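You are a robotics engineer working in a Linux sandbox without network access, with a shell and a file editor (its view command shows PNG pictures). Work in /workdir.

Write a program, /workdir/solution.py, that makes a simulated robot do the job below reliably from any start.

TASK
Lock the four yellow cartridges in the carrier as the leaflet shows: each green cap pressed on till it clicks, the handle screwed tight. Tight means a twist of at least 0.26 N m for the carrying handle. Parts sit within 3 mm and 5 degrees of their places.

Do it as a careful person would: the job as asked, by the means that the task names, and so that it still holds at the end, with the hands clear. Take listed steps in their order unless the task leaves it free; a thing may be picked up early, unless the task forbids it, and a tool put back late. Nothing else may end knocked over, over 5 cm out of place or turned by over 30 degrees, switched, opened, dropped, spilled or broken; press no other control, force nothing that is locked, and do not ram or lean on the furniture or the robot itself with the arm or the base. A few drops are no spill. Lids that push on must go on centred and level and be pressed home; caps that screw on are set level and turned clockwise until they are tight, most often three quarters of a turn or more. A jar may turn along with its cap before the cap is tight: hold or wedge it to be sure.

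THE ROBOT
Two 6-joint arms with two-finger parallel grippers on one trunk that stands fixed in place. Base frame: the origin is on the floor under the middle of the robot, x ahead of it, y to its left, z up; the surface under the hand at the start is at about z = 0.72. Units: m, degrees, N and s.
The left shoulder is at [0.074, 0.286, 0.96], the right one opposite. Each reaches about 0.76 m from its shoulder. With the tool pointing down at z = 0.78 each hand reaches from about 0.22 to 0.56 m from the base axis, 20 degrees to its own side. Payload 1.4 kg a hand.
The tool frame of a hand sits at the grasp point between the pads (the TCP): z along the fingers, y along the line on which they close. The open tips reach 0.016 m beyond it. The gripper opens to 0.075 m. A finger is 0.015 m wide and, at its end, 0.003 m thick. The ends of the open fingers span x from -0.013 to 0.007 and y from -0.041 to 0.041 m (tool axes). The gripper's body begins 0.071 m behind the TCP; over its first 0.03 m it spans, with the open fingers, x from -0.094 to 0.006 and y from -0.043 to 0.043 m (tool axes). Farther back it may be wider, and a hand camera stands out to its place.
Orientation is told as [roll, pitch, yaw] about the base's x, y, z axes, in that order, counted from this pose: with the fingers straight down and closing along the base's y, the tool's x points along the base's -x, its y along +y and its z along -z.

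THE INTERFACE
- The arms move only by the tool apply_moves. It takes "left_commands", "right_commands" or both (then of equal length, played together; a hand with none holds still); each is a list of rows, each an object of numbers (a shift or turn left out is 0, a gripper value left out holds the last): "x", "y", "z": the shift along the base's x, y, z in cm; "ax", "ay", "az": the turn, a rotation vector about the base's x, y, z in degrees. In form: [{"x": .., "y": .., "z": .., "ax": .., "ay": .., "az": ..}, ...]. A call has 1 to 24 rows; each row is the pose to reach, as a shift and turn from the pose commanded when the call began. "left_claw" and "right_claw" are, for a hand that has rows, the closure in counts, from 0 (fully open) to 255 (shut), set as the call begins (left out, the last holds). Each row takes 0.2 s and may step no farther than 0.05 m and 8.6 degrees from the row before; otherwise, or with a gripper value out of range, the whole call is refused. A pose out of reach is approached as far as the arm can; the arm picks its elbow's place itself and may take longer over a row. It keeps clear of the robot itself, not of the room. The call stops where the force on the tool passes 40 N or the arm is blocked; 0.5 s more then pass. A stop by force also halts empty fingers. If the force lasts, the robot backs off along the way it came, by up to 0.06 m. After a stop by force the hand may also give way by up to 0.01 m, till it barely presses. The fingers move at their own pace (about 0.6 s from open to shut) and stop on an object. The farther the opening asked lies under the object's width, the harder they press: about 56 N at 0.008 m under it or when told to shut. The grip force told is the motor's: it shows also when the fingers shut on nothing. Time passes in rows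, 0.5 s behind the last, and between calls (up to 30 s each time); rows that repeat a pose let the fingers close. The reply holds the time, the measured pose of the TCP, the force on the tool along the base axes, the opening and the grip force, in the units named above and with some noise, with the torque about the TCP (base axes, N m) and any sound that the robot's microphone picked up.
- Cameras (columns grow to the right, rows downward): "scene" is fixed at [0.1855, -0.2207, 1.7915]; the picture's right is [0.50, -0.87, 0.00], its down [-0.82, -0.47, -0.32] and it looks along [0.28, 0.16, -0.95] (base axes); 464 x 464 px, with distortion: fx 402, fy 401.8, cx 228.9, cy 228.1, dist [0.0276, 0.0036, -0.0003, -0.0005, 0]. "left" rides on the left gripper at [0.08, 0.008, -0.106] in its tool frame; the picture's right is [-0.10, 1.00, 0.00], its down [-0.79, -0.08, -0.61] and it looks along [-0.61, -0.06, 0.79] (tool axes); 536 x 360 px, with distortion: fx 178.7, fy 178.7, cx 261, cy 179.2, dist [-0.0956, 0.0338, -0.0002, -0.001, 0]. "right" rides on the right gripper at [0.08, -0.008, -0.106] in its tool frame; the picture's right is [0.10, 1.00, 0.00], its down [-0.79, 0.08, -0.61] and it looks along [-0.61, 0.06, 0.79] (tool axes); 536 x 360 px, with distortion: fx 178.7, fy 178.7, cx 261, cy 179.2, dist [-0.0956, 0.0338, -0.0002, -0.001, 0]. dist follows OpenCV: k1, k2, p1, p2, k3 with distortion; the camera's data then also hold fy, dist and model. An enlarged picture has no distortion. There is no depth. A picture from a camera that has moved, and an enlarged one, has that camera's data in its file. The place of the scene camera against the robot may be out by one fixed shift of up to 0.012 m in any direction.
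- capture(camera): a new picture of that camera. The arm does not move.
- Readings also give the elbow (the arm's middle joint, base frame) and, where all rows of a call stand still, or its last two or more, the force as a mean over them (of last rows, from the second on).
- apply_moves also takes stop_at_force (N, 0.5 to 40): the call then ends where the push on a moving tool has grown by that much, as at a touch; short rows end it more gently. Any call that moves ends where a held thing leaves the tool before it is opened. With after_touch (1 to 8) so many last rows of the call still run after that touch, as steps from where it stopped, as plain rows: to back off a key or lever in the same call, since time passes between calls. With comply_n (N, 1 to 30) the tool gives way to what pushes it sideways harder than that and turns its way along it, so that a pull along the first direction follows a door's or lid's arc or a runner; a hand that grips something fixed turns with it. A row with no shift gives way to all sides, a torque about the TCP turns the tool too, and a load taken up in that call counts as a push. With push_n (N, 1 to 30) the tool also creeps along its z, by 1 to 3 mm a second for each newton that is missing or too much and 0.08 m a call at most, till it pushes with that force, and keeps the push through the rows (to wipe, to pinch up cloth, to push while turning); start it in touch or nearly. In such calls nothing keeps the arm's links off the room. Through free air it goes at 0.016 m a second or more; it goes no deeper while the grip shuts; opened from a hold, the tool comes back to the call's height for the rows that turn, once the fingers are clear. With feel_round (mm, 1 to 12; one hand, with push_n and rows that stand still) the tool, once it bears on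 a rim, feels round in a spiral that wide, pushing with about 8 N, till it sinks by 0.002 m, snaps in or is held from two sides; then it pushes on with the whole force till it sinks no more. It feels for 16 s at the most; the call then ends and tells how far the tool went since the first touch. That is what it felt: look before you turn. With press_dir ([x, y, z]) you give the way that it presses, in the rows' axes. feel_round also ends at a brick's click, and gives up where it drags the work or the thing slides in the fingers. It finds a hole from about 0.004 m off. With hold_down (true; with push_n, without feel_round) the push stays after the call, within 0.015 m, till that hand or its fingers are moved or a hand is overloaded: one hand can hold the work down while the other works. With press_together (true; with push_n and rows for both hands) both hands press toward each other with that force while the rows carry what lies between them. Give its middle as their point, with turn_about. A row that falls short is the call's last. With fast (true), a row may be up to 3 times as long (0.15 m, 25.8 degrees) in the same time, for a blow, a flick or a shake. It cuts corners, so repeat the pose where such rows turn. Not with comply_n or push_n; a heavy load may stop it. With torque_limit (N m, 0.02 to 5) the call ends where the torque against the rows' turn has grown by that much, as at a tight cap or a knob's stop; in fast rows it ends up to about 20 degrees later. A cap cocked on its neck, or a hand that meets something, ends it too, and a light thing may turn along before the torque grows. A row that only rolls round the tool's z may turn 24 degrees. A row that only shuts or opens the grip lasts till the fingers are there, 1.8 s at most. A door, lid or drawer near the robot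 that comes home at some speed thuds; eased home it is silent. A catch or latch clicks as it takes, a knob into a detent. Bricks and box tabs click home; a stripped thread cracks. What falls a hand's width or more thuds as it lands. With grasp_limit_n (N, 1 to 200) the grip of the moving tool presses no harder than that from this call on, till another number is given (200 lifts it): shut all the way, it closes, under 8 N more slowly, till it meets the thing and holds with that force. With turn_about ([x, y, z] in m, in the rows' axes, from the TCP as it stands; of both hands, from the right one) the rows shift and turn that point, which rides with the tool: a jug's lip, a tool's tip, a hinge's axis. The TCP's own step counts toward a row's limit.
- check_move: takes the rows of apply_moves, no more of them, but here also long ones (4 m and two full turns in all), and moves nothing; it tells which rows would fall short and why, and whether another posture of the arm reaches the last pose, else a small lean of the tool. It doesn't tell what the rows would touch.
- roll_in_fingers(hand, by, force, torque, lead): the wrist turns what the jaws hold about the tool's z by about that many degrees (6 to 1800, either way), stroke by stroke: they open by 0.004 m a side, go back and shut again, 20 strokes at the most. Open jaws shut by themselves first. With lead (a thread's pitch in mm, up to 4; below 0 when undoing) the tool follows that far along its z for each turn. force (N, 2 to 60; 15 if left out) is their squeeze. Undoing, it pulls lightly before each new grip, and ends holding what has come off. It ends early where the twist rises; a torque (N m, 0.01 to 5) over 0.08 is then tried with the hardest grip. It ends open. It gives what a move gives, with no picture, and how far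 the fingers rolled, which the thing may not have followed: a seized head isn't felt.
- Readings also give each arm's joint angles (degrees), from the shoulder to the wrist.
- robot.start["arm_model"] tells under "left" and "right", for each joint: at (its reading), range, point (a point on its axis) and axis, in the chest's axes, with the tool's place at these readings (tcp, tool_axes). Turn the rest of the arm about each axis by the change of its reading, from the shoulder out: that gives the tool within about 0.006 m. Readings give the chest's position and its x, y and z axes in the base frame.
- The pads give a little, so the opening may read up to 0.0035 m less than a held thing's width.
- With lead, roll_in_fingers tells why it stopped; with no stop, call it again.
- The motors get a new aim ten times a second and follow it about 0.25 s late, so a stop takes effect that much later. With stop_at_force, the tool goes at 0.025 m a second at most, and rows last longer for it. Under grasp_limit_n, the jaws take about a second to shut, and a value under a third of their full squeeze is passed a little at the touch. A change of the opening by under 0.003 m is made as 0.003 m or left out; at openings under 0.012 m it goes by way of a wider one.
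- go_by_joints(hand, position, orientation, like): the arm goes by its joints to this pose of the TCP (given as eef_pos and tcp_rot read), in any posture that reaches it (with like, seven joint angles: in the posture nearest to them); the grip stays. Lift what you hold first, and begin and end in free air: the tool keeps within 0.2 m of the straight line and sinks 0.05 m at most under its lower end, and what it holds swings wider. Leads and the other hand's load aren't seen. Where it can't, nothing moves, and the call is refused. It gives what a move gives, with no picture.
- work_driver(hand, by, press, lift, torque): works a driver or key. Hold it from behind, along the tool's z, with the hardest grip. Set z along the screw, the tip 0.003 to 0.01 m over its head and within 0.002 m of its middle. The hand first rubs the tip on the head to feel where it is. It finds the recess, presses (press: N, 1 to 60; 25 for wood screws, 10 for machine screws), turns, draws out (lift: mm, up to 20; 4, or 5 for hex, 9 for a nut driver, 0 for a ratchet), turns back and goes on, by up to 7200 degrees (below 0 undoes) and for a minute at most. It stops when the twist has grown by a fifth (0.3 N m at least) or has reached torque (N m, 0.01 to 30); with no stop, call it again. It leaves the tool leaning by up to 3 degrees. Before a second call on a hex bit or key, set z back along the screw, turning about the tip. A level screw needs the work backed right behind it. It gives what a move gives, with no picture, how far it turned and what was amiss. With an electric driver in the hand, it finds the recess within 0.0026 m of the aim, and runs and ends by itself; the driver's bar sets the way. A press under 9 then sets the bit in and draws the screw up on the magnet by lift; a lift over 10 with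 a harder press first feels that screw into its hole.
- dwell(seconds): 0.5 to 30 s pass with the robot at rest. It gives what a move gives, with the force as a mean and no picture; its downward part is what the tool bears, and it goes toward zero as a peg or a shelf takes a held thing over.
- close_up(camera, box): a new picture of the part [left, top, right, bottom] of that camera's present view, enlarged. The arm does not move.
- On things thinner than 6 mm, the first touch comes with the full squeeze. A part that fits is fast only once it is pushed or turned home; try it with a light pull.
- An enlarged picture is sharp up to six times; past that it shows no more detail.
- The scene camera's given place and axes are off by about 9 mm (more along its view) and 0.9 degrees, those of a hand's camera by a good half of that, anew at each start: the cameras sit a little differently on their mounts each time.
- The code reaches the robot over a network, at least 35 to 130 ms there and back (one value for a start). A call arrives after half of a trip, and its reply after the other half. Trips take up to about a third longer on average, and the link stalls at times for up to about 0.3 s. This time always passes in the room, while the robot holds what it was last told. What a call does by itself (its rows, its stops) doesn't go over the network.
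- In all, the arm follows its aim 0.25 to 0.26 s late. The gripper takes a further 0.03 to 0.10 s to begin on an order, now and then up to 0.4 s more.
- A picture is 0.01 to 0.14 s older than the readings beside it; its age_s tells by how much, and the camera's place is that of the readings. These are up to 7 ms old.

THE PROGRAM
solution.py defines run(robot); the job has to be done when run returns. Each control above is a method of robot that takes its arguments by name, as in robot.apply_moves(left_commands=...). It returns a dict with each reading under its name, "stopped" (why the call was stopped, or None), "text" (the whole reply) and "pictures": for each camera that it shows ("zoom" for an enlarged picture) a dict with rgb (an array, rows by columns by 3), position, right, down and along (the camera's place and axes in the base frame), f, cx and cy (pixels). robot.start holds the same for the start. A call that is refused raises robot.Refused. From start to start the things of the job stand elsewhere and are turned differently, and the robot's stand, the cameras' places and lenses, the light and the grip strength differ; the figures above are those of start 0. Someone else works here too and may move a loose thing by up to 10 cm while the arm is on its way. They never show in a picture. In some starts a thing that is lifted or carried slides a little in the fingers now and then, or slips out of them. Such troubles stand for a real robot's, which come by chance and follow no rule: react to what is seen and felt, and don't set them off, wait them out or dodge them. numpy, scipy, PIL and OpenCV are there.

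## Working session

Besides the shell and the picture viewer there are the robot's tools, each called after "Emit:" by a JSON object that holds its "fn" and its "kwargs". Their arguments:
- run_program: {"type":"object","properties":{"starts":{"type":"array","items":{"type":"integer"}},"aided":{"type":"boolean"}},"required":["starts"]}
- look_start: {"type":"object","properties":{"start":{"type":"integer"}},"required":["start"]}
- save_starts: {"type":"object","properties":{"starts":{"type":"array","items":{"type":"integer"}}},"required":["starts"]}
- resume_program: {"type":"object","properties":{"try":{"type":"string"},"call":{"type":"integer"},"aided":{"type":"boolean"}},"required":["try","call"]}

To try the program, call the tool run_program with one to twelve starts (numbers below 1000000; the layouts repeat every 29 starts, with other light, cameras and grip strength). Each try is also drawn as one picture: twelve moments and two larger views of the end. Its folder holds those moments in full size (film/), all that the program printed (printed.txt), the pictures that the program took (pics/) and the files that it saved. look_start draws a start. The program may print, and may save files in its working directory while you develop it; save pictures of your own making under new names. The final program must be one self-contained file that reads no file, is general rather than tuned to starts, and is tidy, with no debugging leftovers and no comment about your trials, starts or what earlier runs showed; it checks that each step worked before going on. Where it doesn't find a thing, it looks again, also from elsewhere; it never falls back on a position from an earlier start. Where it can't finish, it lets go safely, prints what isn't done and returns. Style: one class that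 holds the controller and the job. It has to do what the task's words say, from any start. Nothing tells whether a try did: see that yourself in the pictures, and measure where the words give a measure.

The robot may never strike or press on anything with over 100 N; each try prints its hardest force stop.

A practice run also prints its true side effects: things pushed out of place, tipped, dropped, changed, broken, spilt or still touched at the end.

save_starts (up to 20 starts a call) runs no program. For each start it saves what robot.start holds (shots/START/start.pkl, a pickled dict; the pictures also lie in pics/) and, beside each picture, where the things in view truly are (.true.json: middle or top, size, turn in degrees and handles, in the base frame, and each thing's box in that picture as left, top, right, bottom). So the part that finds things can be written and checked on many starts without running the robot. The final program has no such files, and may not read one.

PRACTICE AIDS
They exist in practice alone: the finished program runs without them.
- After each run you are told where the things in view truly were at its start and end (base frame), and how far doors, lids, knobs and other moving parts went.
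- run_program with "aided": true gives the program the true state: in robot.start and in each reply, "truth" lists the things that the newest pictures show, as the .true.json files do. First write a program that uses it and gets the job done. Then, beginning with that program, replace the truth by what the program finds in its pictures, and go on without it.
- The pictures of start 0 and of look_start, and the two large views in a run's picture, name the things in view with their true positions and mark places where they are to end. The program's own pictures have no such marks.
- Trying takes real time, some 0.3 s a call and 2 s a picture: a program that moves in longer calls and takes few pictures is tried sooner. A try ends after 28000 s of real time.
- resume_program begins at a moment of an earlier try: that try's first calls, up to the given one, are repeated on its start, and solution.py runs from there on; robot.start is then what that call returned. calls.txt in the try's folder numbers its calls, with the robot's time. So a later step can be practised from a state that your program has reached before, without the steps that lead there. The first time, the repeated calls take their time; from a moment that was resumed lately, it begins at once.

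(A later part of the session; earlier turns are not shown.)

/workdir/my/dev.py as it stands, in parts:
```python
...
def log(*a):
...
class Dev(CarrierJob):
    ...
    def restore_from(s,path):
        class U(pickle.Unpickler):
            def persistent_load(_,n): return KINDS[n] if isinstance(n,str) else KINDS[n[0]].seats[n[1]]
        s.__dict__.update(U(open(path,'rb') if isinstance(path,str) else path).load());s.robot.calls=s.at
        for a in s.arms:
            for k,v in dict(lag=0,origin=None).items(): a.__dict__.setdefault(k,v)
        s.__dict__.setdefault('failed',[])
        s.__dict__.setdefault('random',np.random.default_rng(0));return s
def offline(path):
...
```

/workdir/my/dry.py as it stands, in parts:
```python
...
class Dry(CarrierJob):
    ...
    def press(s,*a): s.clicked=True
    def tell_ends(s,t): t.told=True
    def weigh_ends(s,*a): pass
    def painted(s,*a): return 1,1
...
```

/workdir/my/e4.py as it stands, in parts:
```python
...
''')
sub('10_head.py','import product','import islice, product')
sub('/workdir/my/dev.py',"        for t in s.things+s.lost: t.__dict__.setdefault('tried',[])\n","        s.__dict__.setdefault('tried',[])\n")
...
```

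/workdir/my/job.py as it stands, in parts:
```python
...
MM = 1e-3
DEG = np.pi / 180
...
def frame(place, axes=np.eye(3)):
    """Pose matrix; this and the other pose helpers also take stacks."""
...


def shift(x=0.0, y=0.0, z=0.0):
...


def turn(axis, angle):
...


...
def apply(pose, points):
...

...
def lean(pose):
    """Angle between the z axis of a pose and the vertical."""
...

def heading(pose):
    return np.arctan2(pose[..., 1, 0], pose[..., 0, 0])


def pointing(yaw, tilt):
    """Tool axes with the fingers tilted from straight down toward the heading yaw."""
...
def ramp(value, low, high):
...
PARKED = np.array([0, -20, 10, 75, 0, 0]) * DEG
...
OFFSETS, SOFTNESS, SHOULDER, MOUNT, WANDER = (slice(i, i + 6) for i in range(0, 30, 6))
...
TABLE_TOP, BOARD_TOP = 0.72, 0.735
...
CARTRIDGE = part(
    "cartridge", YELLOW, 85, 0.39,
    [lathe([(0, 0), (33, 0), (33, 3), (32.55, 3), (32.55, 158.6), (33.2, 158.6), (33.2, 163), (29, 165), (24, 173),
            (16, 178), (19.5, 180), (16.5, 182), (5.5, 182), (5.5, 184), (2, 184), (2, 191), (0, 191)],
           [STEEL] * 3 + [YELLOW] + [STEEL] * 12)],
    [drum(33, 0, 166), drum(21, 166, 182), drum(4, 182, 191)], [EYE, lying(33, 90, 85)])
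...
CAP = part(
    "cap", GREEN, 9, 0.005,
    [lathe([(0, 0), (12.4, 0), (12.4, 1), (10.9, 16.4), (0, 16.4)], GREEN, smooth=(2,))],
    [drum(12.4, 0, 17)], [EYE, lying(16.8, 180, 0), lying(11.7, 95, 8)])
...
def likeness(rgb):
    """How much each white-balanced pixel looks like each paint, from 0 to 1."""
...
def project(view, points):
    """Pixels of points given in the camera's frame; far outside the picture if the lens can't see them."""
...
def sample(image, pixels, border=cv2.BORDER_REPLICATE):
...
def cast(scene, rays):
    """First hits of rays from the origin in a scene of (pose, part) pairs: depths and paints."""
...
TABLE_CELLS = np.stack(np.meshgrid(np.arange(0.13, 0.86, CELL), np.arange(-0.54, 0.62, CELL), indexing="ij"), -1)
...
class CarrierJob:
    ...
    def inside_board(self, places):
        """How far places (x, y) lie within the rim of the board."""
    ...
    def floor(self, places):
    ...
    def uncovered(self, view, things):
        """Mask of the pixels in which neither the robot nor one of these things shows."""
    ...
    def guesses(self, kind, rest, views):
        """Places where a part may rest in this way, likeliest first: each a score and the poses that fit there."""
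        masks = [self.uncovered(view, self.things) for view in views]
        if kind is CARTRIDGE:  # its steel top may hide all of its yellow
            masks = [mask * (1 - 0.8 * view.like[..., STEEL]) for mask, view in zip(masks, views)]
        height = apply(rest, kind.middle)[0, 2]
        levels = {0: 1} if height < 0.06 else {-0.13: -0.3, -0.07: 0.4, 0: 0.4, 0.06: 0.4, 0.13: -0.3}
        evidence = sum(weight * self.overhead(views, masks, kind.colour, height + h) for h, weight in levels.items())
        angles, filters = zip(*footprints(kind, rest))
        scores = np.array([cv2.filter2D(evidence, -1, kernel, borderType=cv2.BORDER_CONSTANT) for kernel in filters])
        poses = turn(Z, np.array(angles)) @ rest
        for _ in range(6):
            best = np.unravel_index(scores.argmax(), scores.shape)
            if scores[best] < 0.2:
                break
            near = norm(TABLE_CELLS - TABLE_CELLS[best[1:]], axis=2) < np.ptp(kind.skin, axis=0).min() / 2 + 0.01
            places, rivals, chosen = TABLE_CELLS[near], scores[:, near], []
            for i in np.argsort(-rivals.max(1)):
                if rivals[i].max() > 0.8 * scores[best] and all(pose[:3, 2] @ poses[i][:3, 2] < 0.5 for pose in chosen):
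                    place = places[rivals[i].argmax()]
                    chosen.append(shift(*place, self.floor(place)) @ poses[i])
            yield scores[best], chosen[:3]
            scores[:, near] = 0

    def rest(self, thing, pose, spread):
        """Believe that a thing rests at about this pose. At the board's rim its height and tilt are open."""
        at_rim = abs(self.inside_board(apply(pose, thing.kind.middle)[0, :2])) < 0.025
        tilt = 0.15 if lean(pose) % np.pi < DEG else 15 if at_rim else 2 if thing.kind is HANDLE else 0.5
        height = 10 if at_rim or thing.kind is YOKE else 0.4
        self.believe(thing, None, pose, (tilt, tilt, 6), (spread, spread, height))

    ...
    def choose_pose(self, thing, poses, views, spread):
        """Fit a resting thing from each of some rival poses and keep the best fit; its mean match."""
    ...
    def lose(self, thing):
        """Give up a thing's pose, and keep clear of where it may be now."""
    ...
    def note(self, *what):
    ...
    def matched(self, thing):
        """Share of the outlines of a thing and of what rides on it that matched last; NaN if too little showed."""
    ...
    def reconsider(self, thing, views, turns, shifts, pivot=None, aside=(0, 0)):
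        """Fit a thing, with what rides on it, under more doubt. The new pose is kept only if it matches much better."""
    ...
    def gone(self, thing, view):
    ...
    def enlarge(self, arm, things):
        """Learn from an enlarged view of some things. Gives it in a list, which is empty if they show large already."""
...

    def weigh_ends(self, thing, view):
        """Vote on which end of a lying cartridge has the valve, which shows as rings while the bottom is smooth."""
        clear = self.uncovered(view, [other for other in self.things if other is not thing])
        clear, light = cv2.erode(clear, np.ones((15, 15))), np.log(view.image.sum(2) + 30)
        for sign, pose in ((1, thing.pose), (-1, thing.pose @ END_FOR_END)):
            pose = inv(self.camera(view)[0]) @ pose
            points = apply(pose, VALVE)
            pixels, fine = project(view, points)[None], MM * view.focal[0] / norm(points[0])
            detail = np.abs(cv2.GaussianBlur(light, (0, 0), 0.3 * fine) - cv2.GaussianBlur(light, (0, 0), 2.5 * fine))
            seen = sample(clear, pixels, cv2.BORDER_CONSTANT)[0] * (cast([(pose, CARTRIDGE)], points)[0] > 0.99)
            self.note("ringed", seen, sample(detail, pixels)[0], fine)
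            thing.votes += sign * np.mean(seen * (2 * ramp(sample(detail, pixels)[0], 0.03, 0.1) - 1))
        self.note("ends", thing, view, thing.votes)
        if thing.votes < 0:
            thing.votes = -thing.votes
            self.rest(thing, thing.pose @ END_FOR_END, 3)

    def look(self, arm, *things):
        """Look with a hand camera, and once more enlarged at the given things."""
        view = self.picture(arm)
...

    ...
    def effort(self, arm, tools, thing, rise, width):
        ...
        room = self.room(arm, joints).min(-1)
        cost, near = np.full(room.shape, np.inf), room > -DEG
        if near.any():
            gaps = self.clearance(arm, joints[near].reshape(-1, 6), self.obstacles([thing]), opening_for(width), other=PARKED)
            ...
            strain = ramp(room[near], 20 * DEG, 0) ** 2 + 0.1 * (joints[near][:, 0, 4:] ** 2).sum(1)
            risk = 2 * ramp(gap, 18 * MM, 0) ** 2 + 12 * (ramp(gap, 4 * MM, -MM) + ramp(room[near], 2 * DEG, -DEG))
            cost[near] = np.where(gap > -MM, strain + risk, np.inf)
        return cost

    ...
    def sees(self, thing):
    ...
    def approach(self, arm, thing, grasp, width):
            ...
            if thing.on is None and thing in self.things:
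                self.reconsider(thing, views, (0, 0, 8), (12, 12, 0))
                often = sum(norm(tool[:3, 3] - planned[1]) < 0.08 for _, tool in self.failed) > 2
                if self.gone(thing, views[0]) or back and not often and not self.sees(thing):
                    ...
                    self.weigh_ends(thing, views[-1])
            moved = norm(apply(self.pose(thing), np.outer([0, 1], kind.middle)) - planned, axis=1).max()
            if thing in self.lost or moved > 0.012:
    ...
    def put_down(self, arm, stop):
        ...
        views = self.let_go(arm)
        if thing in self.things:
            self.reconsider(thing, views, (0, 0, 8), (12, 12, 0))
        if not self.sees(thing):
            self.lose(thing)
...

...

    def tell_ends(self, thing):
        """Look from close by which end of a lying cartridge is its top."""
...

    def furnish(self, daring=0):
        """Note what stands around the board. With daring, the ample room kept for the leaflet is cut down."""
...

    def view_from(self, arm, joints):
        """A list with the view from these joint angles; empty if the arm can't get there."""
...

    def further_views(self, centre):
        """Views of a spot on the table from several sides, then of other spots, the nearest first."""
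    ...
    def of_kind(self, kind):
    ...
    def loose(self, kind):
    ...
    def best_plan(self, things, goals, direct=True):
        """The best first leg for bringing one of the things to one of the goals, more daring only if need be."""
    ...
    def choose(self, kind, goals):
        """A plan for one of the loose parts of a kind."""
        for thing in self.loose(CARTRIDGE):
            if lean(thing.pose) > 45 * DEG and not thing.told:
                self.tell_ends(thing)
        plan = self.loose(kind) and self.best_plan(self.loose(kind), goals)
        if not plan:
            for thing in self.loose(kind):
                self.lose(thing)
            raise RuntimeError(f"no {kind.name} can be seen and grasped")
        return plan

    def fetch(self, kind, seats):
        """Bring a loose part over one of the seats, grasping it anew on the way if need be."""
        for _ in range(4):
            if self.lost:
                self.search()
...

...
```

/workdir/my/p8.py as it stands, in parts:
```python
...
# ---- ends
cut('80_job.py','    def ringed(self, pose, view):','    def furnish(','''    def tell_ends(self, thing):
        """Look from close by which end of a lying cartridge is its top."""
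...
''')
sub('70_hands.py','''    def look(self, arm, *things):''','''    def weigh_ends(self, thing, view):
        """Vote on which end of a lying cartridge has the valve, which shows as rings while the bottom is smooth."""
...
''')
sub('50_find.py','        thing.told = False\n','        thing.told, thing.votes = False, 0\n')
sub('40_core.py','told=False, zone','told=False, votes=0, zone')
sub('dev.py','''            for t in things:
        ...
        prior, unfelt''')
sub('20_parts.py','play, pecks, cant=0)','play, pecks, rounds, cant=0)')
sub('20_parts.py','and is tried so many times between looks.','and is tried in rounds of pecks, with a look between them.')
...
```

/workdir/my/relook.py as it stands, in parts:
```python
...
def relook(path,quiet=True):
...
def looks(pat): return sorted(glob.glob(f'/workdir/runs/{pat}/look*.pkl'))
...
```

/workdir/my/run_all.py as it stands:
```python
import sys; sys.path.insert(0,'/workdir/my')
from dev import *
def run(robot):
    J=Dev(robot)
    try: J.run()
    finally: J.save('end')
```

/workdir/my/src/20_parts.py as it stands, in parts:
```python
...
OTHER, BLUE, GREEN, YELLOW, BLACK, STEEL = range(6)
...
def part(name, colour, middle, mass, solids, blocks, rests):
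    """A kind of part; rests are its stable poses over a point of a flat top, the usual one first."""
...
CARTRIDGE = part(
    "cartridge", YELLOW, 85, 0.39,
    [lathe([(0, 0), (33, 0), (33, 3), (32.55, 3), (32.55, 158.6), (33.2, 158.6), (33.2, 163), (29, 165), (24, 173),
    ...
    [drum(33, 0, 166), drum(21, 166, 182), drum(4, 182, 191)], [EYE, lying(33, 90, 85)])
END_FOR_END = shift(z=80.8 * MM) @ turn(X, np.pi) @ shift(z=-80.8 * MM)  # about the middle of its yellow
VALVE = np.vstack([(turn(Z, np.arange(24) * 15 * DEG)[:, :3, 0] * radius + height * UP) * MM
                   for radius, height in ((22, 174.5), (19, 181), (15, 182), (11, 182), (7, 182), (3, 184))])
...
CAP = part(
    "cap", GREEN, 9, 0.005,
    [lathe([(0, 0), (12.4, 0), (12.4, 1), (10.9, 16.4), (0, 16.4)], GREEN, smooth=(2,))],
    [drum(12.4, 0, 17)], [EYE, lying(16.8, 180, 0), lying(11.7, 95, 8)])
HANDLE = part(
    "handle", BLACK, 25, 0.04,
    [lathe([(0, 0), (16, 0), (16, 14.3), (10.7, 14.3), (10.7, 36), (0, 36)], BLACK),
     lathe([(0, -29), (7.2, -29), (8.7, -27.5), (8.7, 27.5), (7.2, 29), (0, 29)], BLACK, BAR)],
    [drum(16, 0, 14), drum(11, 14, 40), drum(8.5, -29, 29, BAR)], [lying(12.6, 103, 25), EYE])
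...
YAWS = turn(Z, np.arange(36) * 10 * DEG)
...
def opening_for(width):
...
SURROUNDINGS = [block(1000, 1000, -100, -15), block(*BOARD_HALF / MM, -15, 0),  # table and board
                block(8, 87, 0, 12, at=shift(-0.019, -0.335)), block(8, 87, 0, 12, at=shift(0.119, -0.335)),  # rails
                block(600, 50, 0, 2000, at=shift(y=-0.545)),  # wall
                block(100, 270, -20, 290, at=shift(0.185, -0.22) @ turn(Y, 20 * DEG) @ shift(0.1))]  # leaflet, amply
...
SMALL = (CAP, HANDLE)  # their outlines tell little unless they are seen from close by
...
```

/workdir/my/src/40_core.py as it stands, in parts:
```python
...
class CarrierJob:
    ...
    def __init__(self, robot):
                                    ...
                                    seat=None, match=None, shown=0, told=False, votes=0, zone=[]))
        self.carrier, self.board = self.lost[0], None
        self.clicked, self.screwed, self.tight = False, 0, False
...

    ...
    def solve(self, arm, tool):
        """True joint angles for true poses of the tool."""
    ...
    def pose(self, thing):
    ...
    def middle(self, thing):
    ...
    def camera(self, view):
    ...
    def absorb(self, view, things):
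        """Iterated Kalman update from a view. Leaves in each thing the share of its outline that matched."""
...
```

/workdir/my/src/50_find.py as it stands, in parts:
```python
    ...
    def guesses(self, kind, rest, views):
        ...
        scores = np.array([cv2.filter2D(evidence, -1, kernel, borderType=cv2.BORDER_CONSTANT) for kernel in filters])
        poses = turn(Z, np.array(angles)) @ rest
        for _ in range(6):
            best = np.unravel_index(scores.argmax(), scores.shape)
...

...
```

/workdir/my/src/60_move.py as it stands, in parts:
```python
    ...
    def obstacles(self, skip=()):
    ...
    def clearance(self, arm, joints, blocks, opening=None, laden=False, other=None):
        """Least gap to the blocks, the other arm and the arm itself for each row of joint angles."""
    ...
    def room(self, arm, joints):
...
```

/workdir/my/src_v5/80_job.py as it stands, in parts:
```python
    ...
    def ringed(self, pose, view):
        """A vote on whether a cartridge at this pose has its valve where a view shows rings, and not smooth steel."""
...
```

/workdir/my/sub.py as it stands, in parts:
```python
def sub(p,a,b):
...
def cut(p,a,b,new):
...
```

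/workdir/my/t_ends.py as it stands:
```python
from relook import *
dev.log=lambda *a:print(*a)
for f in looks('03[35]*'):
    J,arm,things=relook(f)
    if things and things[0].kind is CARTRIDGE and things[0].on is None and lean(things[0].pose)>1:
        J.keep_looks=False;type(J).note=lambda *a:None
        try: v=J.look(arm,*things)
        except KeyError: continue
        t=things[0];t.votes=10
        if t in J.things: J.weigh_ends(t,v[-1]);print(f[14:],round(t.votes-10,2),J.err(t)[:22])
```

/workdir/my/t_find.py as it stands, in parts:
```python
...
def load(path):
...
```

View /workdir/my/a.png

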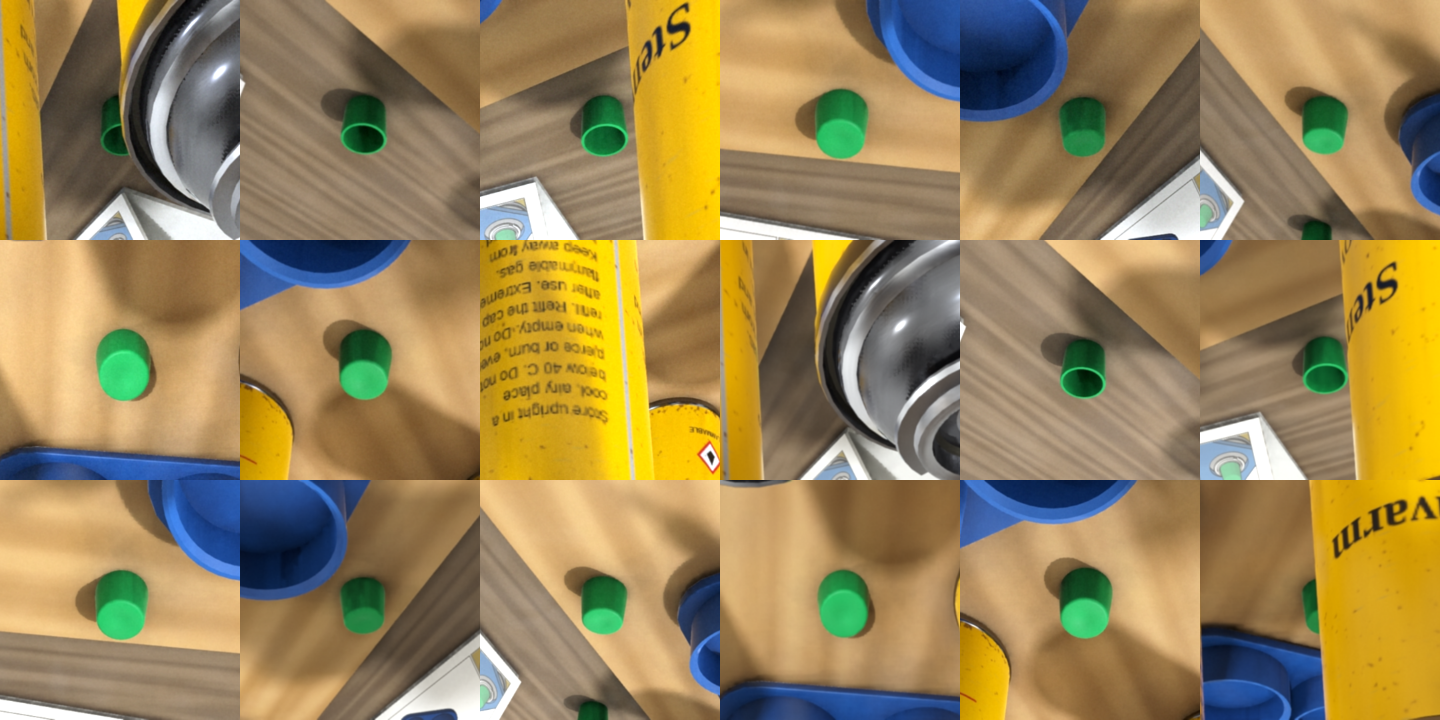

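```bash
cd /workdir/my; export OMP_NUM_THREADS=1; cat > t_c15.py <<'E'
from dev import *
import glob
for f in ['035_start15/at0026','035_start15/at0291','037_start15/at0026','037_start44/at0026']:
    J=offline(f'/workdir/runs/{f}.pkl');a=J.arms[0]
    t=max(J.of_kind(CAP),key=lambda t:J.middle(t)[0]);t.pose=shift(*J.middle(t)[:2],TABLE_TOP)@CAP.rests[1]
    J.things=[x for x in J.things if x.kind is not CARTRIDGE or x.seat is not None];J.furnish(3)
    print(f,J.middle(t)*1000,a.errors[OFFSETS]/DEG,a.errors[SHOULDER][3:]*1000)
    for tilt in (42,45,48,51,54):
        row=[]
        for b in (-50,-40,-30,-20,-10):
            tool=shift(*t.pose[:2,3],TABLE_TOP+.0138)@pointing(b*DEG,tilt*DEG)@shift(z=-.012);q=J.solve(a,tool)[None]
            ob=J.obstacles([t]);g=[J.clearance(a,q,[o],opening_for(.023),other=PARKED)[0]*1000 for o in ob]
            row.append(f'r{J.room(a,q)[0]/DEG:5.1f} g{min(g):5.1f}/{np.argmin(g):2d}')
        print('  ',tilt,*row,sep=' | ')
E
python3 t_c15.py; python3 - <<'E'
import pickle;s=pickle.load(open('/workdir/shots/15/start.pkl','rb'));print([(j['at'],j['range']) for j in s['arm_model']['left']['joints']] if 'joints' in s['arm_model']['left'] else s['arm_model']['left'])
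E
```

```text
035_start15/at0026 [674.3  60.6 727.8] [-0.2 -0.7  1.6 -2.   0.4 -3. ] [-23.9  -4.4   1.7]
   | 42 | r-23.8 g -0.2/ 6 | r-23.8 g  8.2/ 5 | r-23.8 g  8.1/ 5 | r-23.8 g  8.1/ 5 | r-23.8 g-12.8/11
   | 45 | r-23.8 g  6.1/ 6 | r-23.8 g  7.8/ 6 | r-16.4 g  7.6/ 6 | r-10.9 g  6.0/11 | r-16.6 g-19.9/11
   | 48 | r-23.8 g -0.2/ 6 | r -8.9 g -0.5/ 6 | r  0.3 g -0.5/ 6 | r  2.6 g -0.5/ 6 | r  0.2 g-19.6/11
   | 51 | r-15.2 g -8.7/ 6 | r  2.6 g -8.7/ 6 | r  9.0 g -8.7/ 6 | r 10.9 g -8.7/ 6 | r  8.9 g-19.5/11
   | 54 | r -1.7 g-16.9/ 6 | r 10.0 g-16.9/ 6 | r 15.5 g-17.0/ 6 | r 17.1 g-17.0/ 6 | r 15.4 g-19.4/11
035_start15/at0291 [673.6  60.7 727.8] [-0.2 -0.3  1.1 -1.6  0.4 -2.8] [-25.4  -5.2  -1.2]
   | 42 | r-23.3 g -0.9/ 6 | r-23.3 g  7.8/ 6 | r-23.3 g  8.1/ 5 | r-23.3 g  0.6/26 | r-23.3 g-13.1/11
   | 45 | r-23.3 g  5.5/ 6 | r-23.3 g  7.8/ 6 | r-15.6 g  6.0/26 | r-10.3 g -4.6/26 | r-15.8 g-19.6/11
   | 48 | r-23.3 g -0.2/ 6 | r -8.2 g -0.5/ 6 | r  0.9 g -0.5/ 6 | r  3.2 g-10.6/26 | r  0.8 g-19.4/11
   | 51 | r-14.6 g -8.7/ 6 | r  3.2 g -8.7/ 6 | r  9.6 g -8.7/ 6 | r 11.5 g-16.8/26 | r  9.6 g-28.5/26
   | 54 | r -1.1 g-16.9/ 6 | r 10.6 g-16.9/ 6 | r 16.1 g-17.0/ 6 | r 17.7 g-19.3/26 | r 16.0 g-35.5/26
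037_start15/at0026 [678.5  62.3 727.8] [-0.1 -0.5  1.7 -2.2  0.4 -3.1] [-20.9  -4.3   3.9]
   | 42 | r-23.9 g -0.8/ 6 | r-23.9 g  8.1/ 6 | r-23.9 g  8.4/ 5 | r-23.9 g  8.4/ 5 | r-23.9 g-12.4/11
   | 45 | r-23.9 g  5.8/ 6 | r-23.9 g  8.1/ 6 | r-19.2 g  7.9/ 6 | r-12.2 g  6.3/11 | r-18.7 g-19.6/11
   | 48 | r-23.9 g  0.2/ 6 | r-10.3 g -0.2/ 6 | r -0.6 g -0.3/ 6 | r  1.9 g -0.3/ 6 | r -0.5 g-19.3/11
   | 51 | r-18.6 g -8.4/ 6 | r  1.7 g -8.4/ 6 | r  8.3 g -8.5/ 6 | r 10.3 g -8.5/ 6 | r  8.4 g-19.2/11
   | 54 | r -2.9 g-16.6/ 6 | r  9.3 g-16.7/ 6 | r 14.8 g-16.7/ 6 | r 16.5 g-16.8/ 6 | r 14.9 g-19.1/11
037_start44/at0026 [680.   58.9 727.8] [-0.1 -0.4  1.3 -1.9  0.3 -2.7] [-19.5  -5.    4.4]
   | 42 | r-23.5 g -1.6/ 6 | r-23.5 g  7.4/ 6 | r-23.5 g  8.4/ 5 | r-23.5 g  8.3/ 5 | r-23.5 g-12.4/11
   | 45 | r-23.5 g  5.3/ 6 | r-23.5 g  8.0/ 6 | r-23.5 g  7.7/ 6 | r-14.6 g  5.9/11 | r-23.5 g-19.7/11
   | 48 | r-23.5 g -0.0/ 6 | r-11.8 g -0.5/ 6 | r -1.3 g -0.5/ 6 | r  1.1 g -0.5/ 6 | r -1.5 g-19.8/11
   | 51 | r-23.5 g -8.6/ 6 | r  1.2 g -8.7/ 6 | r  7.9 g -8.7/ 6 | r  9.8 g -8.7/ 6 | r  7.8 g-19.6/11
   | 54 | r -3.5 g-16.9/ 6 | r  8.9 g-16.9/ 6 | r 14.5 g-16.9/ 6 | r 16.2 g-16.9/ 6 | r 14.4 g-19.5/11
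{'at': [-33.01, 4.92, 0.0, 102.43, 72.37, 90.8, -32.97], 'range': [[-148.0, 173.0], [-88.0, 118.0], [0.0, 0.0], [2.0, 175.0], [-88.0, 88.0], [2.0, 178.0], [-118.0, 118.0]], 'point': [[0.06, 0.3, -0.0409], [0.0768, 0.3109, 0.0], [0.0768, 0.3109, 0.0], [0.0958, 0.3232, 0.263], [0.3069, 0.4604, 0.2472], [0.3403, 0.4821, 0.1734], [0.307, 0.4611, 0.1379]], 'axis': [[0.0, 0.0, -1.0], [-0.5448, 0.8385, 0.0], [0.0, 0.0, 0.0], [-0.5448, 0.8385, 0.0], [-0.5448, 0.8385, 0.0], [0.8385, 0.5448, 0.0048], [0.0036, -0.0144, 0.9999]], 'slides': [False, False, False, False, False, False, False], 'tcp': [0.2626, 0.4629, 0.0071], 'tool_axes': [[-1.0, -0.0009, 0.0036], [-0.0008, 0.9999, 0.0144], [-0.0036, 0.0144, -0.9999]]}
```

```bash
cd /workdir/my; export OMP_NUM_THREADS=1; cat > t_hollow.py <<'E'
from relook import *
FLIP=shift(z=8.2*MM)@turn(X,np.pi)@shift(z=-8.2*MM)
def ratio(view,pose):
    pts=turn(Z,np.arange(24)*15*DEG)[:,:3,0]*np.arange(3,12.6,0.5)[:,None,None]*MM
    L=sample(np.log(view.image[...,1].astype(np.float32)+15),project(view,apply(pose,pts.reshape(-1,3)).reshape(pts.shape)))
    rad=np.arange(3,12.6,0.5)
    like=sample(np.ascontiguousarray(likeness(view.image.astype(np.float32))[...,GREEN]),project(view,apply(pose,pts.reshape(-1,3)).reshape(pts.shape)))
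    d=(L-3*(like<0.5))[rad>8.7].max(0)-L[rad<7.7].mean(0)
    return np.quantile(d,[.25,.5,.75]).round(2).tolist(),round(pose[:3,2]@pose[:3,3]/norm(pose[:3,3]),2)
for r in ('037_start15','037_start44'):
    for p,im,f,c,d,t in pickle.load(open(f'/workdir/runs/{r}/caps.pkl','rb')):
        print(t['tilt'],ratio(Record(image=im,focal=f,centre=c,distortion=d),p@FLIP))
out=[]
for f in looks('035*'):
    J,arm,things=relook(f)
    if things and things[0].kind is CAP and things[0].on is None:
        type(J).note=lambda *a:None
        try: v=J.look(arm,*things)
        except KeyError: continue
        t=things[0];print(f[14:],round(t.match or 0,2),ratio(v[-1],inv(J.camera(v[-1])[0])@t.pose@FLIP))
E
python3 t_hollow.py
```

```text
180 ([-3.01, 0.58, 0.84], np.float64(0.6))
180 ([0.72, 1.0, 1.27], np.float64(0.58))
180 ([0.51, 0.6, 0.73], np.float64(0.6))
0 ([-0.02, 0.01, 0.04], np.float64(0.74))
0 ([-0.02, 0.0, 0.02], np.float64(0.57))
0 ([-0.04, -0.01, 0.04], np.float64(0.56))
0 ([-0.01, 0.02, 0.06], np.float64(0.9))
0 ([-0.02, 0.0, 0.04], np.float64(0.74))
0 ([-3.14, -3.0, -2.98], np.float64(0.57))
180 ([-3.29, -3.04, -2.95], np.float64(0.6))
180 ([0.83, 1.05, 1.27], np.float64(0.6))
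180 ([0.51, 0.58, 0.67], np.float64(0.59))
0 ([-0.01, 0.01, 0.04], np.float64(0.75))
0 ([-0.03, -0.01, 0.0], np.float64(0.57))
0 ([-0.05, -0.01, 0.03], np.float64(0.56))
0 ([-0.01, 0.01, 0.05], np.float64(0.9))
0 ([-0.02, 0.01, 0.03], np.float64(0.75))
0 ([-2.98, -2.96, -0.12], np.float64(0.57))
035_start0/look0403.pkl 0.81 ([-0.05, -0.03, -0.01], np.float64(0.73))
035_start0/look0407.pkl 1.0 ([0.02, 0.08, 0.13], np.float64(0.64))
035_start0/look0445.pkl 0.94 ([-0.03, 0.0, 0.03], np.float64(0.65))
035_start0/look0449.pkl 1.0 ([0.05, 0.07, 0.12], np.float64(0.58))
035_start0/look0475.pkl 0.98 ([-0.1, -0.01, 0.03], np.float64(0.6))
035_start0/look0480.pkl 1.0 ([-0.01, 0.03, 0.07], np.float64(0.5))
035_start0/look0507.pkl 0.76 ([-0.01, 0.01, 0.04], np.float64(0.45))
035_start0/look0511.pkl 0.85 ([-0.06, -0.02, -0.01], np.float64(0.33))
035_start13/look0280.pkl 1.0 ([0.01, 0.05, 0.08], np.float64(0.74))
035_start13/look0283.pkl 1.0 ([0.03, 0.05, 0.12], np.float64(0.64))
035_start13/look0310.pkl 0.98 ([-0.03, 0.0, 0.05], np.float64(0.68))
035_start13/look0314.pkl 0.83 ([-0.01, 0.05, 0.11], np.float64(0.57))
035_start13/look0342.pkl 1.0 ([-0.01, 0.01, 0.03], np.float64(0.66))
035_start13/look0346.pkl 1.0 ([-0.15, -0.04, 0.03], np.float64(0.57))
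035_start13/look0386.pkl 1.0 ([-0.02, -0.01, -0.0], np.float64(0.57))
035_start13/look0391.pkl 0.98 ([-0.04, -0.02, 0.02], np.float64(0.5))
035_start14/look0208.pkl 1.0 ([-0.01, 0.01, 0.05], np.float64(0.75))
035_start14/look0213.pkl 0.98 ([-0.02, -0.0, 0.03], np.float64(0.68))
035_start14/look0244.pkl 1.0 ([-0.01, -0.0, 0.02], np.float64(0.96))
035_start14/look0249.pkl 1.0 ([0.05, 0.1, 0.17], np.float64(0.93))
035_start14/look0280.pkl 1.0 ([-0.02, -0.0, 0.03], np.float64(0.98))
035_start14/look0283.pkl 0.98 ([-0.04, 0.01, 0.08], np.float64(0.96))
035_start14/look0310.pkl 0.78 ([-0.1, -0.02, 0.01], np.float64(0.35))
035_start14/look0316.pkl 0.71 ([-0.14, -0.03, 0.03], np.float64(0.22))
035_start15/look0060.pkl 1.0 ([-0.12, -0.03, 0.01], np.float64(0.55))
035_start15/look0066.pkl 1.0 ([-0.14, -0.03, 0.01], np.float64(0.44))
035_start15/look0083.pkl 1.0 ([-0.04, 0.01, 0.03], np.float64(0.49))
035_start15/look0229.pkl 1.0 ([-0.01, 0.03, 0.06], np.float64(0.7))
035_start15/look0233.pkl 1.0 ([-0.04, 0.0, 0.05], np.float64(0.6))
035_start15/look0261.pkl 1.0 ([0.01, 0.07, 0.13], np.float64(0.7))
035_start15/look0265.pkl 0.6 ([0.03, 0.07, 0.09], np.float64(0.62))
035_start15/look0296.pkl 0.95 ([-0.03, -0.0, 0.02], np.float64(0.47))
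035_start15/look0302.pkl 1.0 ([-0.17, -0.01, 0.07], np.float64(0.37))
```

```bash
cd /workdir/my; cp -r src src_v6; cat sub.py; cat > p9.py <<'E'
from sub import *
sub('20_parts.py','"cartridge", YELLOW, 85, 0.39,','"cartridge", YELLOW, 81, 0.39,')
sub('20_parts.py','END_FOR_END = shift(z=80.8 * MM) @ turn(X, np.pi) @ shift(z=-80.8 * MM)  # about the middle of its yellow\n','')
sub('20_parts.py','"cap", GREEN, 9, 0.005,','"cap", GREEN, 8.4, 0.005,')
sub('20_parts.py','HANDLE = part(','MOUTH = turn(Z, np.arange(24) * 15 * DEG)[:, :3, 0] * np.r_[3:8, 9:13:0.5][:, None, None] * MM  # inside, then the rim\nHANDLE = part(')
cut('70_hands.py','    def weigh_ends(','    def look(self','''    def ringed(self, view, pose, clear):
        """How clearly (-1 to 1) a cartridge at this pose before the camera shows the rings round its valve."""
        points, light = apply(pose, VALVE), np.log(view.image.sum(2) + 30)
        pixels, fine = project(view, points)[None], MM * view.focal[0] / norm(points[0])
        detail = np.abs(cv2.GaussianBlur(light, (0, 0), 0.3 * fine) - cv2.GaussianBlur(light, (0, 0), 2.5 * fine))
        seen = sample(clear, pixels, cv2.BORDER_CONSTANT)[0] * (cast([(pose, CARTRIDGE)], points)[0] > 0.99)
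        return np.mean(seen * (2 * ramp(sample(detail, pixels)[0], 0.03, 0.1) - 1))

    def hollow(self, view, pose, clear):
        """How clearly (-1 to 1) a cap at this pose before the camera shows a dark mouth within a light rim."""
        pixels = project(view, apply(pose, MOUTH))
        colours = sample(view.image, pixels)
        green, light = likeness(colours)[5:, :, GREEN] > 0.5, np.log(colours[..., 1] + 15)
        seen = green.any(0) * sample(clear, pixels, cv2.BORDER_CONSTANT).min(0)
        facing = ramp(pose[:3, 2] @ pose[:3, 3] / norm(pose[:3, 3]), 0.2, 0.4)
        return facing * np.mean(seen * (2 * ramp((light[5:] * green).max(0) - light[:5].mean(0), 0.15, 0.4) - 1))

    def weigh_ends(self, thing, view):
        """Vote on which way round a cartridge or a cap is, as their outlines hardly tell."""
        clear = self.uncovered(view, [other for other in self.things if other is not thing])
        clear, to_camera = cv2.erode(clear, np.ones((15, 15))), inv(self.camera(view)[0])
        middle, marked = frame(self.middle(thing)), self.hollow if thing.kind is CAP else self.ringed
        flipped = middle @ turn(Z if lies(thing.pose) else X, np.pi) @ inv(middle) @ thing.pose
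        thing.votes += marked(view, to_camera @ thing.pose, clear) - marked(view, to_camera @ flipped, clear)
        self.note("ends", thing, view, thing.votes)
        if thing.votes < 0:
            thing.votes = -thing.votes
            self.rest(thing, flipped, 3)

    def examine(self, thing, views):
        """Judge from close views if a loose thing is still there, and if it rests as it seemed to from afar."""
        self.reconsider(thing, views, (0, 0, 8), (12, 12, 0))
        if self.gone(thing, views[0]):
            self.lose(thing)
            return
        if thing.kind is CAP and self.matched(thing) < 0.7:
            place, before = self.middle(thing)[:2], thing.pose
            poses = shift(*place, self.floor(place)) @ np.array([*CAP.rests[:2], *YAWS[:18:3] @ CAP.rests[2]])
            self.choose_pose(thing, [before, *poses], views, 4)
            thing.votes *= before[:3, 2] @ thing.pose[:3, 2] > 0.7
        if thing.kind is CAP or thing.kind is CARTRIDGE and lies(thing.pose):
            self.weigh_ends(thing, views[-1])

''')
sub('10_head.py','def heading(pose):','''def lies(pose):
    return abs(pose[2, 2]) < 0.7


def heading(pose):''')
cut('70_hands.py','''                self.reconsider(thing, views, (0, 0, 8), (12, 12, 0))
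                often''','            moved = norm(','''                self.examine(thing, views)
                often = sum(norm(tool[:3, 3] - planned[1]) < 0.08 for _, tool in self.failed) > 2
                if back and not often and not self.sees(thing):
                    self.lose(thing)
''')
sub('70_hands.py','''        if thing in self.things:
            self.reconsider(thing, views, (0, 0, 8), (12, 12, 0))
        if not self.sees(thing):''','''        if thing in self.things:
            self.examine(thing, views)
        if not self.sees(thing):''')
sub('70_hands.py','room > -DEG\n','room > -(1 + self.daring) * DEG\n')
sub('70_hands.py','''12 * (ramp(gap, 4 * MM, -MM) + ramp(room[near], 2 * DEG, -DEG))
            cost[near] = np.where(gap > -MM, strain + risk, np.inf)''','''24 * ramp(gap, 4 * MM, -6 * MM) + 24 * ramp(room[near], 2 * DEG, -4 * DEG)
            cost[near] = np.where(gap > -(1 + self.daring) * MM, strain + risk, np.inf)''')
cut('80_job.py','    def tell_ends(','    def view_from(','''    def look_closely(self, thing):
        """Look at a loose thing from several sides, until it is plain how it rests."""
        thing.told = True
        for view in islice(self.further_views(self.middle(thing)[:2]), 5):
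            self.absorb(view, self.things)
            self.examine(thing, [view, *self.enlarge(view.arm, [thing])])
            if thing in self.lost or thing.votes > 0.7:
                break

    def furnish(self, daring=0):
        """Note what stands around the board. With daring, margins and the ample room for the leaflet are cut down."""
        self.furniture = [Record(half=box.half, corner=box.corner, at=self.board @ box.at) for box in SURROUNDINGS]
        self.furniture[-1].at = shift(0.012 * daring, -0.022 * daring) @ self.furniture[-1].at
        self.daring = daring

''')
cut('80_job.py','''        for thing in self.loose(CARTRIDGE):
            if lean(thing.pose) > 45''','    def fetch(','''        for thing in self.loose(CARTRIDGE):
            if lies(thing.pose) and not thing.told:
                self.look_closely(thing)
        for _ in range(2):
            plan = self.loose(kind) and self.best_plan(self.loose(kind), goals)
            if plan:
                return plan
            for thing in self.loose(kind):
                self.look_closely(thing)
        for thing in self.loose(kind):
            self.lose(thing)
        raise RuntimeError(f"no {kind.name} can be seen and grasped")

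''')
sub('40_core.py','self.carrier, self.board = self.lost[0], None','self.carrier, self.board, self.daring = self.lost[0], None, 0')
sub('50_find.py','''        angles, filters = zip(''','''        if self.board is not None:  # neither far off the board nor in the leaflet's pictures
            x, y = np.moveaxis((TABLE_CELLS - self.board[:2, 3]) @ self.board[:2, :2], -1, 0)
            evidence *= (self.inside_board(TABLE_CELLS) > -0.15) & ((x < 0.21) | (y > 0.01))
        angles, filters = zip(''')
sub('50_find.py','2 if thing.kind is HANDLE else 0.5','2 if thing.kind in SMALL else 0.5')
E
python3 p9.py; python3 build.py; sed -i 's/def tell_ends(s,t): t.told=True/def look_closely(s,t): t.told=True/; s/def weigh_ends(s,\*a): pass/def examine(s,*a): pass/' dry.py; sed -i "s/        s.__dict__.setdefault('failed',\[\])/        s.__dict__.setdefault('failed',[]);s.__dict__.setdefault('daring',0)/" dev.py; grep -n "daring" dev.py job.py | head -30; grep -n "^from\|^import" job.py
```

```text
def sub(p,a,b):
    p='/workdir/my/src/'+p if p[0].isdigit() else p
    s=open(p).read();assert s.count(a)==1,(p,a,s.count(a));open(p,'w').write(s.replace(a,b))
def cut(p,a,b,new):
    p='/workdir/my/src/'+p if p[0].isdigit() else p
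    s=open(p).read();assert s.count(a)==1,(p,a,s.count(a));i=s.index(a);j=s.index(b,i+1) if b else len(s);open(p,'w').write(s[:i]+new+s[j:])
1920 lines
dev.py:112:        s.__dict__.setdefault('failed',[]);s.__dict__.setdefault('daring',0)
job.py:615:        self.carrier, self.board, self.daring = self.lost[0], None, 0
job.py:1316:        cost, near = np.full(room.shape, np.inf), room > -(1 + self.daring) * DEG
job.py:1323:            cost[near] = np.where(gap > -(1 + self.daring) * MM, strain + risk, np.inf)
job.py:1627:    def furnish(self, daring=0):
job.py:1628:        """Note what stands around the board. With daring, margins and the ample room for the leaflet are cut down."""
job.py:1630:        self.furniture[-1].at = shift(0.012 * daring, -0.022 * daring) @ self.furniture[-1].at
job.py:1631:        self.daring = daring
job.py:1688:                self.furnish(daring=2)
job.py:1705:        """The best first leg for bringing one of the things to one of the goals, more daring only if need be."""
job.py:1706:        for daring in range(4):
job.py:1707:            self.furnish(daring)
job.py:1712:            if plan.cost < (np.inf if daring == 3 else 22):
7:from functools import lru_cache
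8:from itertools import islice, product
9:from types import SimpleNamespace as Record
11:import cv2
12:import numpy as np
13:from numpy.linalg import inv, norm
14:from scipy.spatial import ConvexHull
15:from scipy.spatial.distance import cdist
16:from scipy.spatial.transform import Rotation
```

```bash
cd /workdir/my; export OMP_NUM_THREADS=1; cat > p10.py <<'E'
from sub import *
cut('50_find.py','''        if self.board is not None:  # neither''','''        angles, filters = zip(''','')
sub('50_find.py','''        poses = turn(Z, np.array(angles)) @ rest
''','''        if self.board is not None:  # neither beyond the table nor in the leaflet's pictures
            x, y = np.moveaxis((TABLE_CELLS - self.board[:2, 3]) @ self.board[:2, :2], -1, 0)
            scores *= (np.abs(y) < 0.52) & (x > -0.25) & (x < np.where(y > 0.01, 0.35, 0.21))
        poses = turn(Z, np.array(angles)) @ rest
''')
E
python3 p10.py; python3 build.py; (timeout 550 python3 t_find.py 0 1 3 4 6 10 12 13 14 15 19 > /tmp/d1.txt 2>&1 &) ; timeout 400 python3 dry.py 15 13 > /tmp/d2.txt 2>&1; timeout 300 python3 t_ends.py | tail -8; cat /tmp/d1.txt /tmp/d2.txt | cut -c1-250
```

```text
1920 lines
033_start4/look0236.pkl 0.8 err[ 1.5  4.1 -0. ] tr
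033_start4/look0254.pkl 0.63 err[ 1.7  0.5 -0. ] tr
033_start4/look0257.pkl 0.08 err[-0.2 -0.1 -0. ] tr
033_start4/look0260.pkl 0.06 err[ 0.7 -1.5 -0.1] tr
035_start0/look0165.pkl -0.28 err[-30.7   4.   -1.5]
035_start0/look0169.pkl -0.36 err[-30.6   1.7  -1.5]
035_start0/look0317.pkl 0.48 err[-1.3  3.1 -1.3] tr
035_start0/look0320.pkl 0.46 err[-1.   1.8 -1.4] tr
0 car 28.6(t0,h-180) han 2.2(t1,h1) [0.93, 0.8, 0.88, 0.79, 0.8, 0.84] 8s
1 car 27.8(t0,h-180) han 1.0(t-2,h0) [0.95, 0.67, 0.94, 0.84, 0.8, 0.84, 0.47] 8s
3 car 2.3(t0,h1) han 0.7(t-1,h-0) [0.91, 0.0, 0.93, 0.81, 0.71, 0.56, 0.05, 0.44] 8s
4 car 25.1(t0,h179) car 2.9(t-0,h-1) han 1.1(t-1,h-0) [0.47, 0.94, 0.91, 0.68, 0.72] 9s
6 car 26.5(t0,h174) han 1.6(t0,h-1) [1.0, 0.84, 0.98, 0.84, 0.91, 0.94, 1.0] 7s
10 han 0.7(t0,h0) [0.93, 0.91, 0.96, 0.86, 0.98, 0.9] 6s
12 han 2.0(t-1,h-1) [0.0, 0.54, 0.96, 1.0, 0.94, 0.94, 0.9] 6s
13 han 1.4(t-1,h7) [0.85, 0.87, 0.69, 0.85, 0.65, 0.71, 0.67, 0.8, 0.62] 7s
14 han 1.5(t3,h-0) [0.85, 0.78, 0.4, 0.92, 1.0, 0.83, 0.9, 0.85, 0.69] 7s
15 han 1.6(t-3,h1) cap 1.4(t-180,h19) [0.19, 0.0, 0.89, 0.91, 0.65, 0.9, 1.0] 6s
19 car 30.5(t0,h176) han 2.5(t-0,h1) [0.98, 0.6, 0.96, 0.98, 0.9, 1.0, 0.75, 0.0] 7s
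15 cap:r7.2/35>0 car:r0.7/60 car:l1.0/50 car:l0.1/30 car:l1.6/60 yok:r1.2/45 cap:r2.0/25 cap:l2.1/20 cap:l2.5/35 cap:l26.4/132>95 cap:l7.0/65 han:r2.6/80 l60 ok 61s routes fail [0, 0, 0] 2s
13 han:r16.8/170>133 car:r0.3/40 car:l0.4/40 car:l0.1/30 car:l1.9/60 yok:r1.0/30 cap:r1.8/15 cap:r2.0/20 cap:l2.1/20 cap:r2.3/30 han:l4.3/60 r50 ok 23s routes fail [0, 0, 0] 3s
```

```bash
cd /workdir; sed -i 's/most=5;/most=8;/' my/dev.py; cp my/run_all.py solution.py
```

```text
(no output)
```

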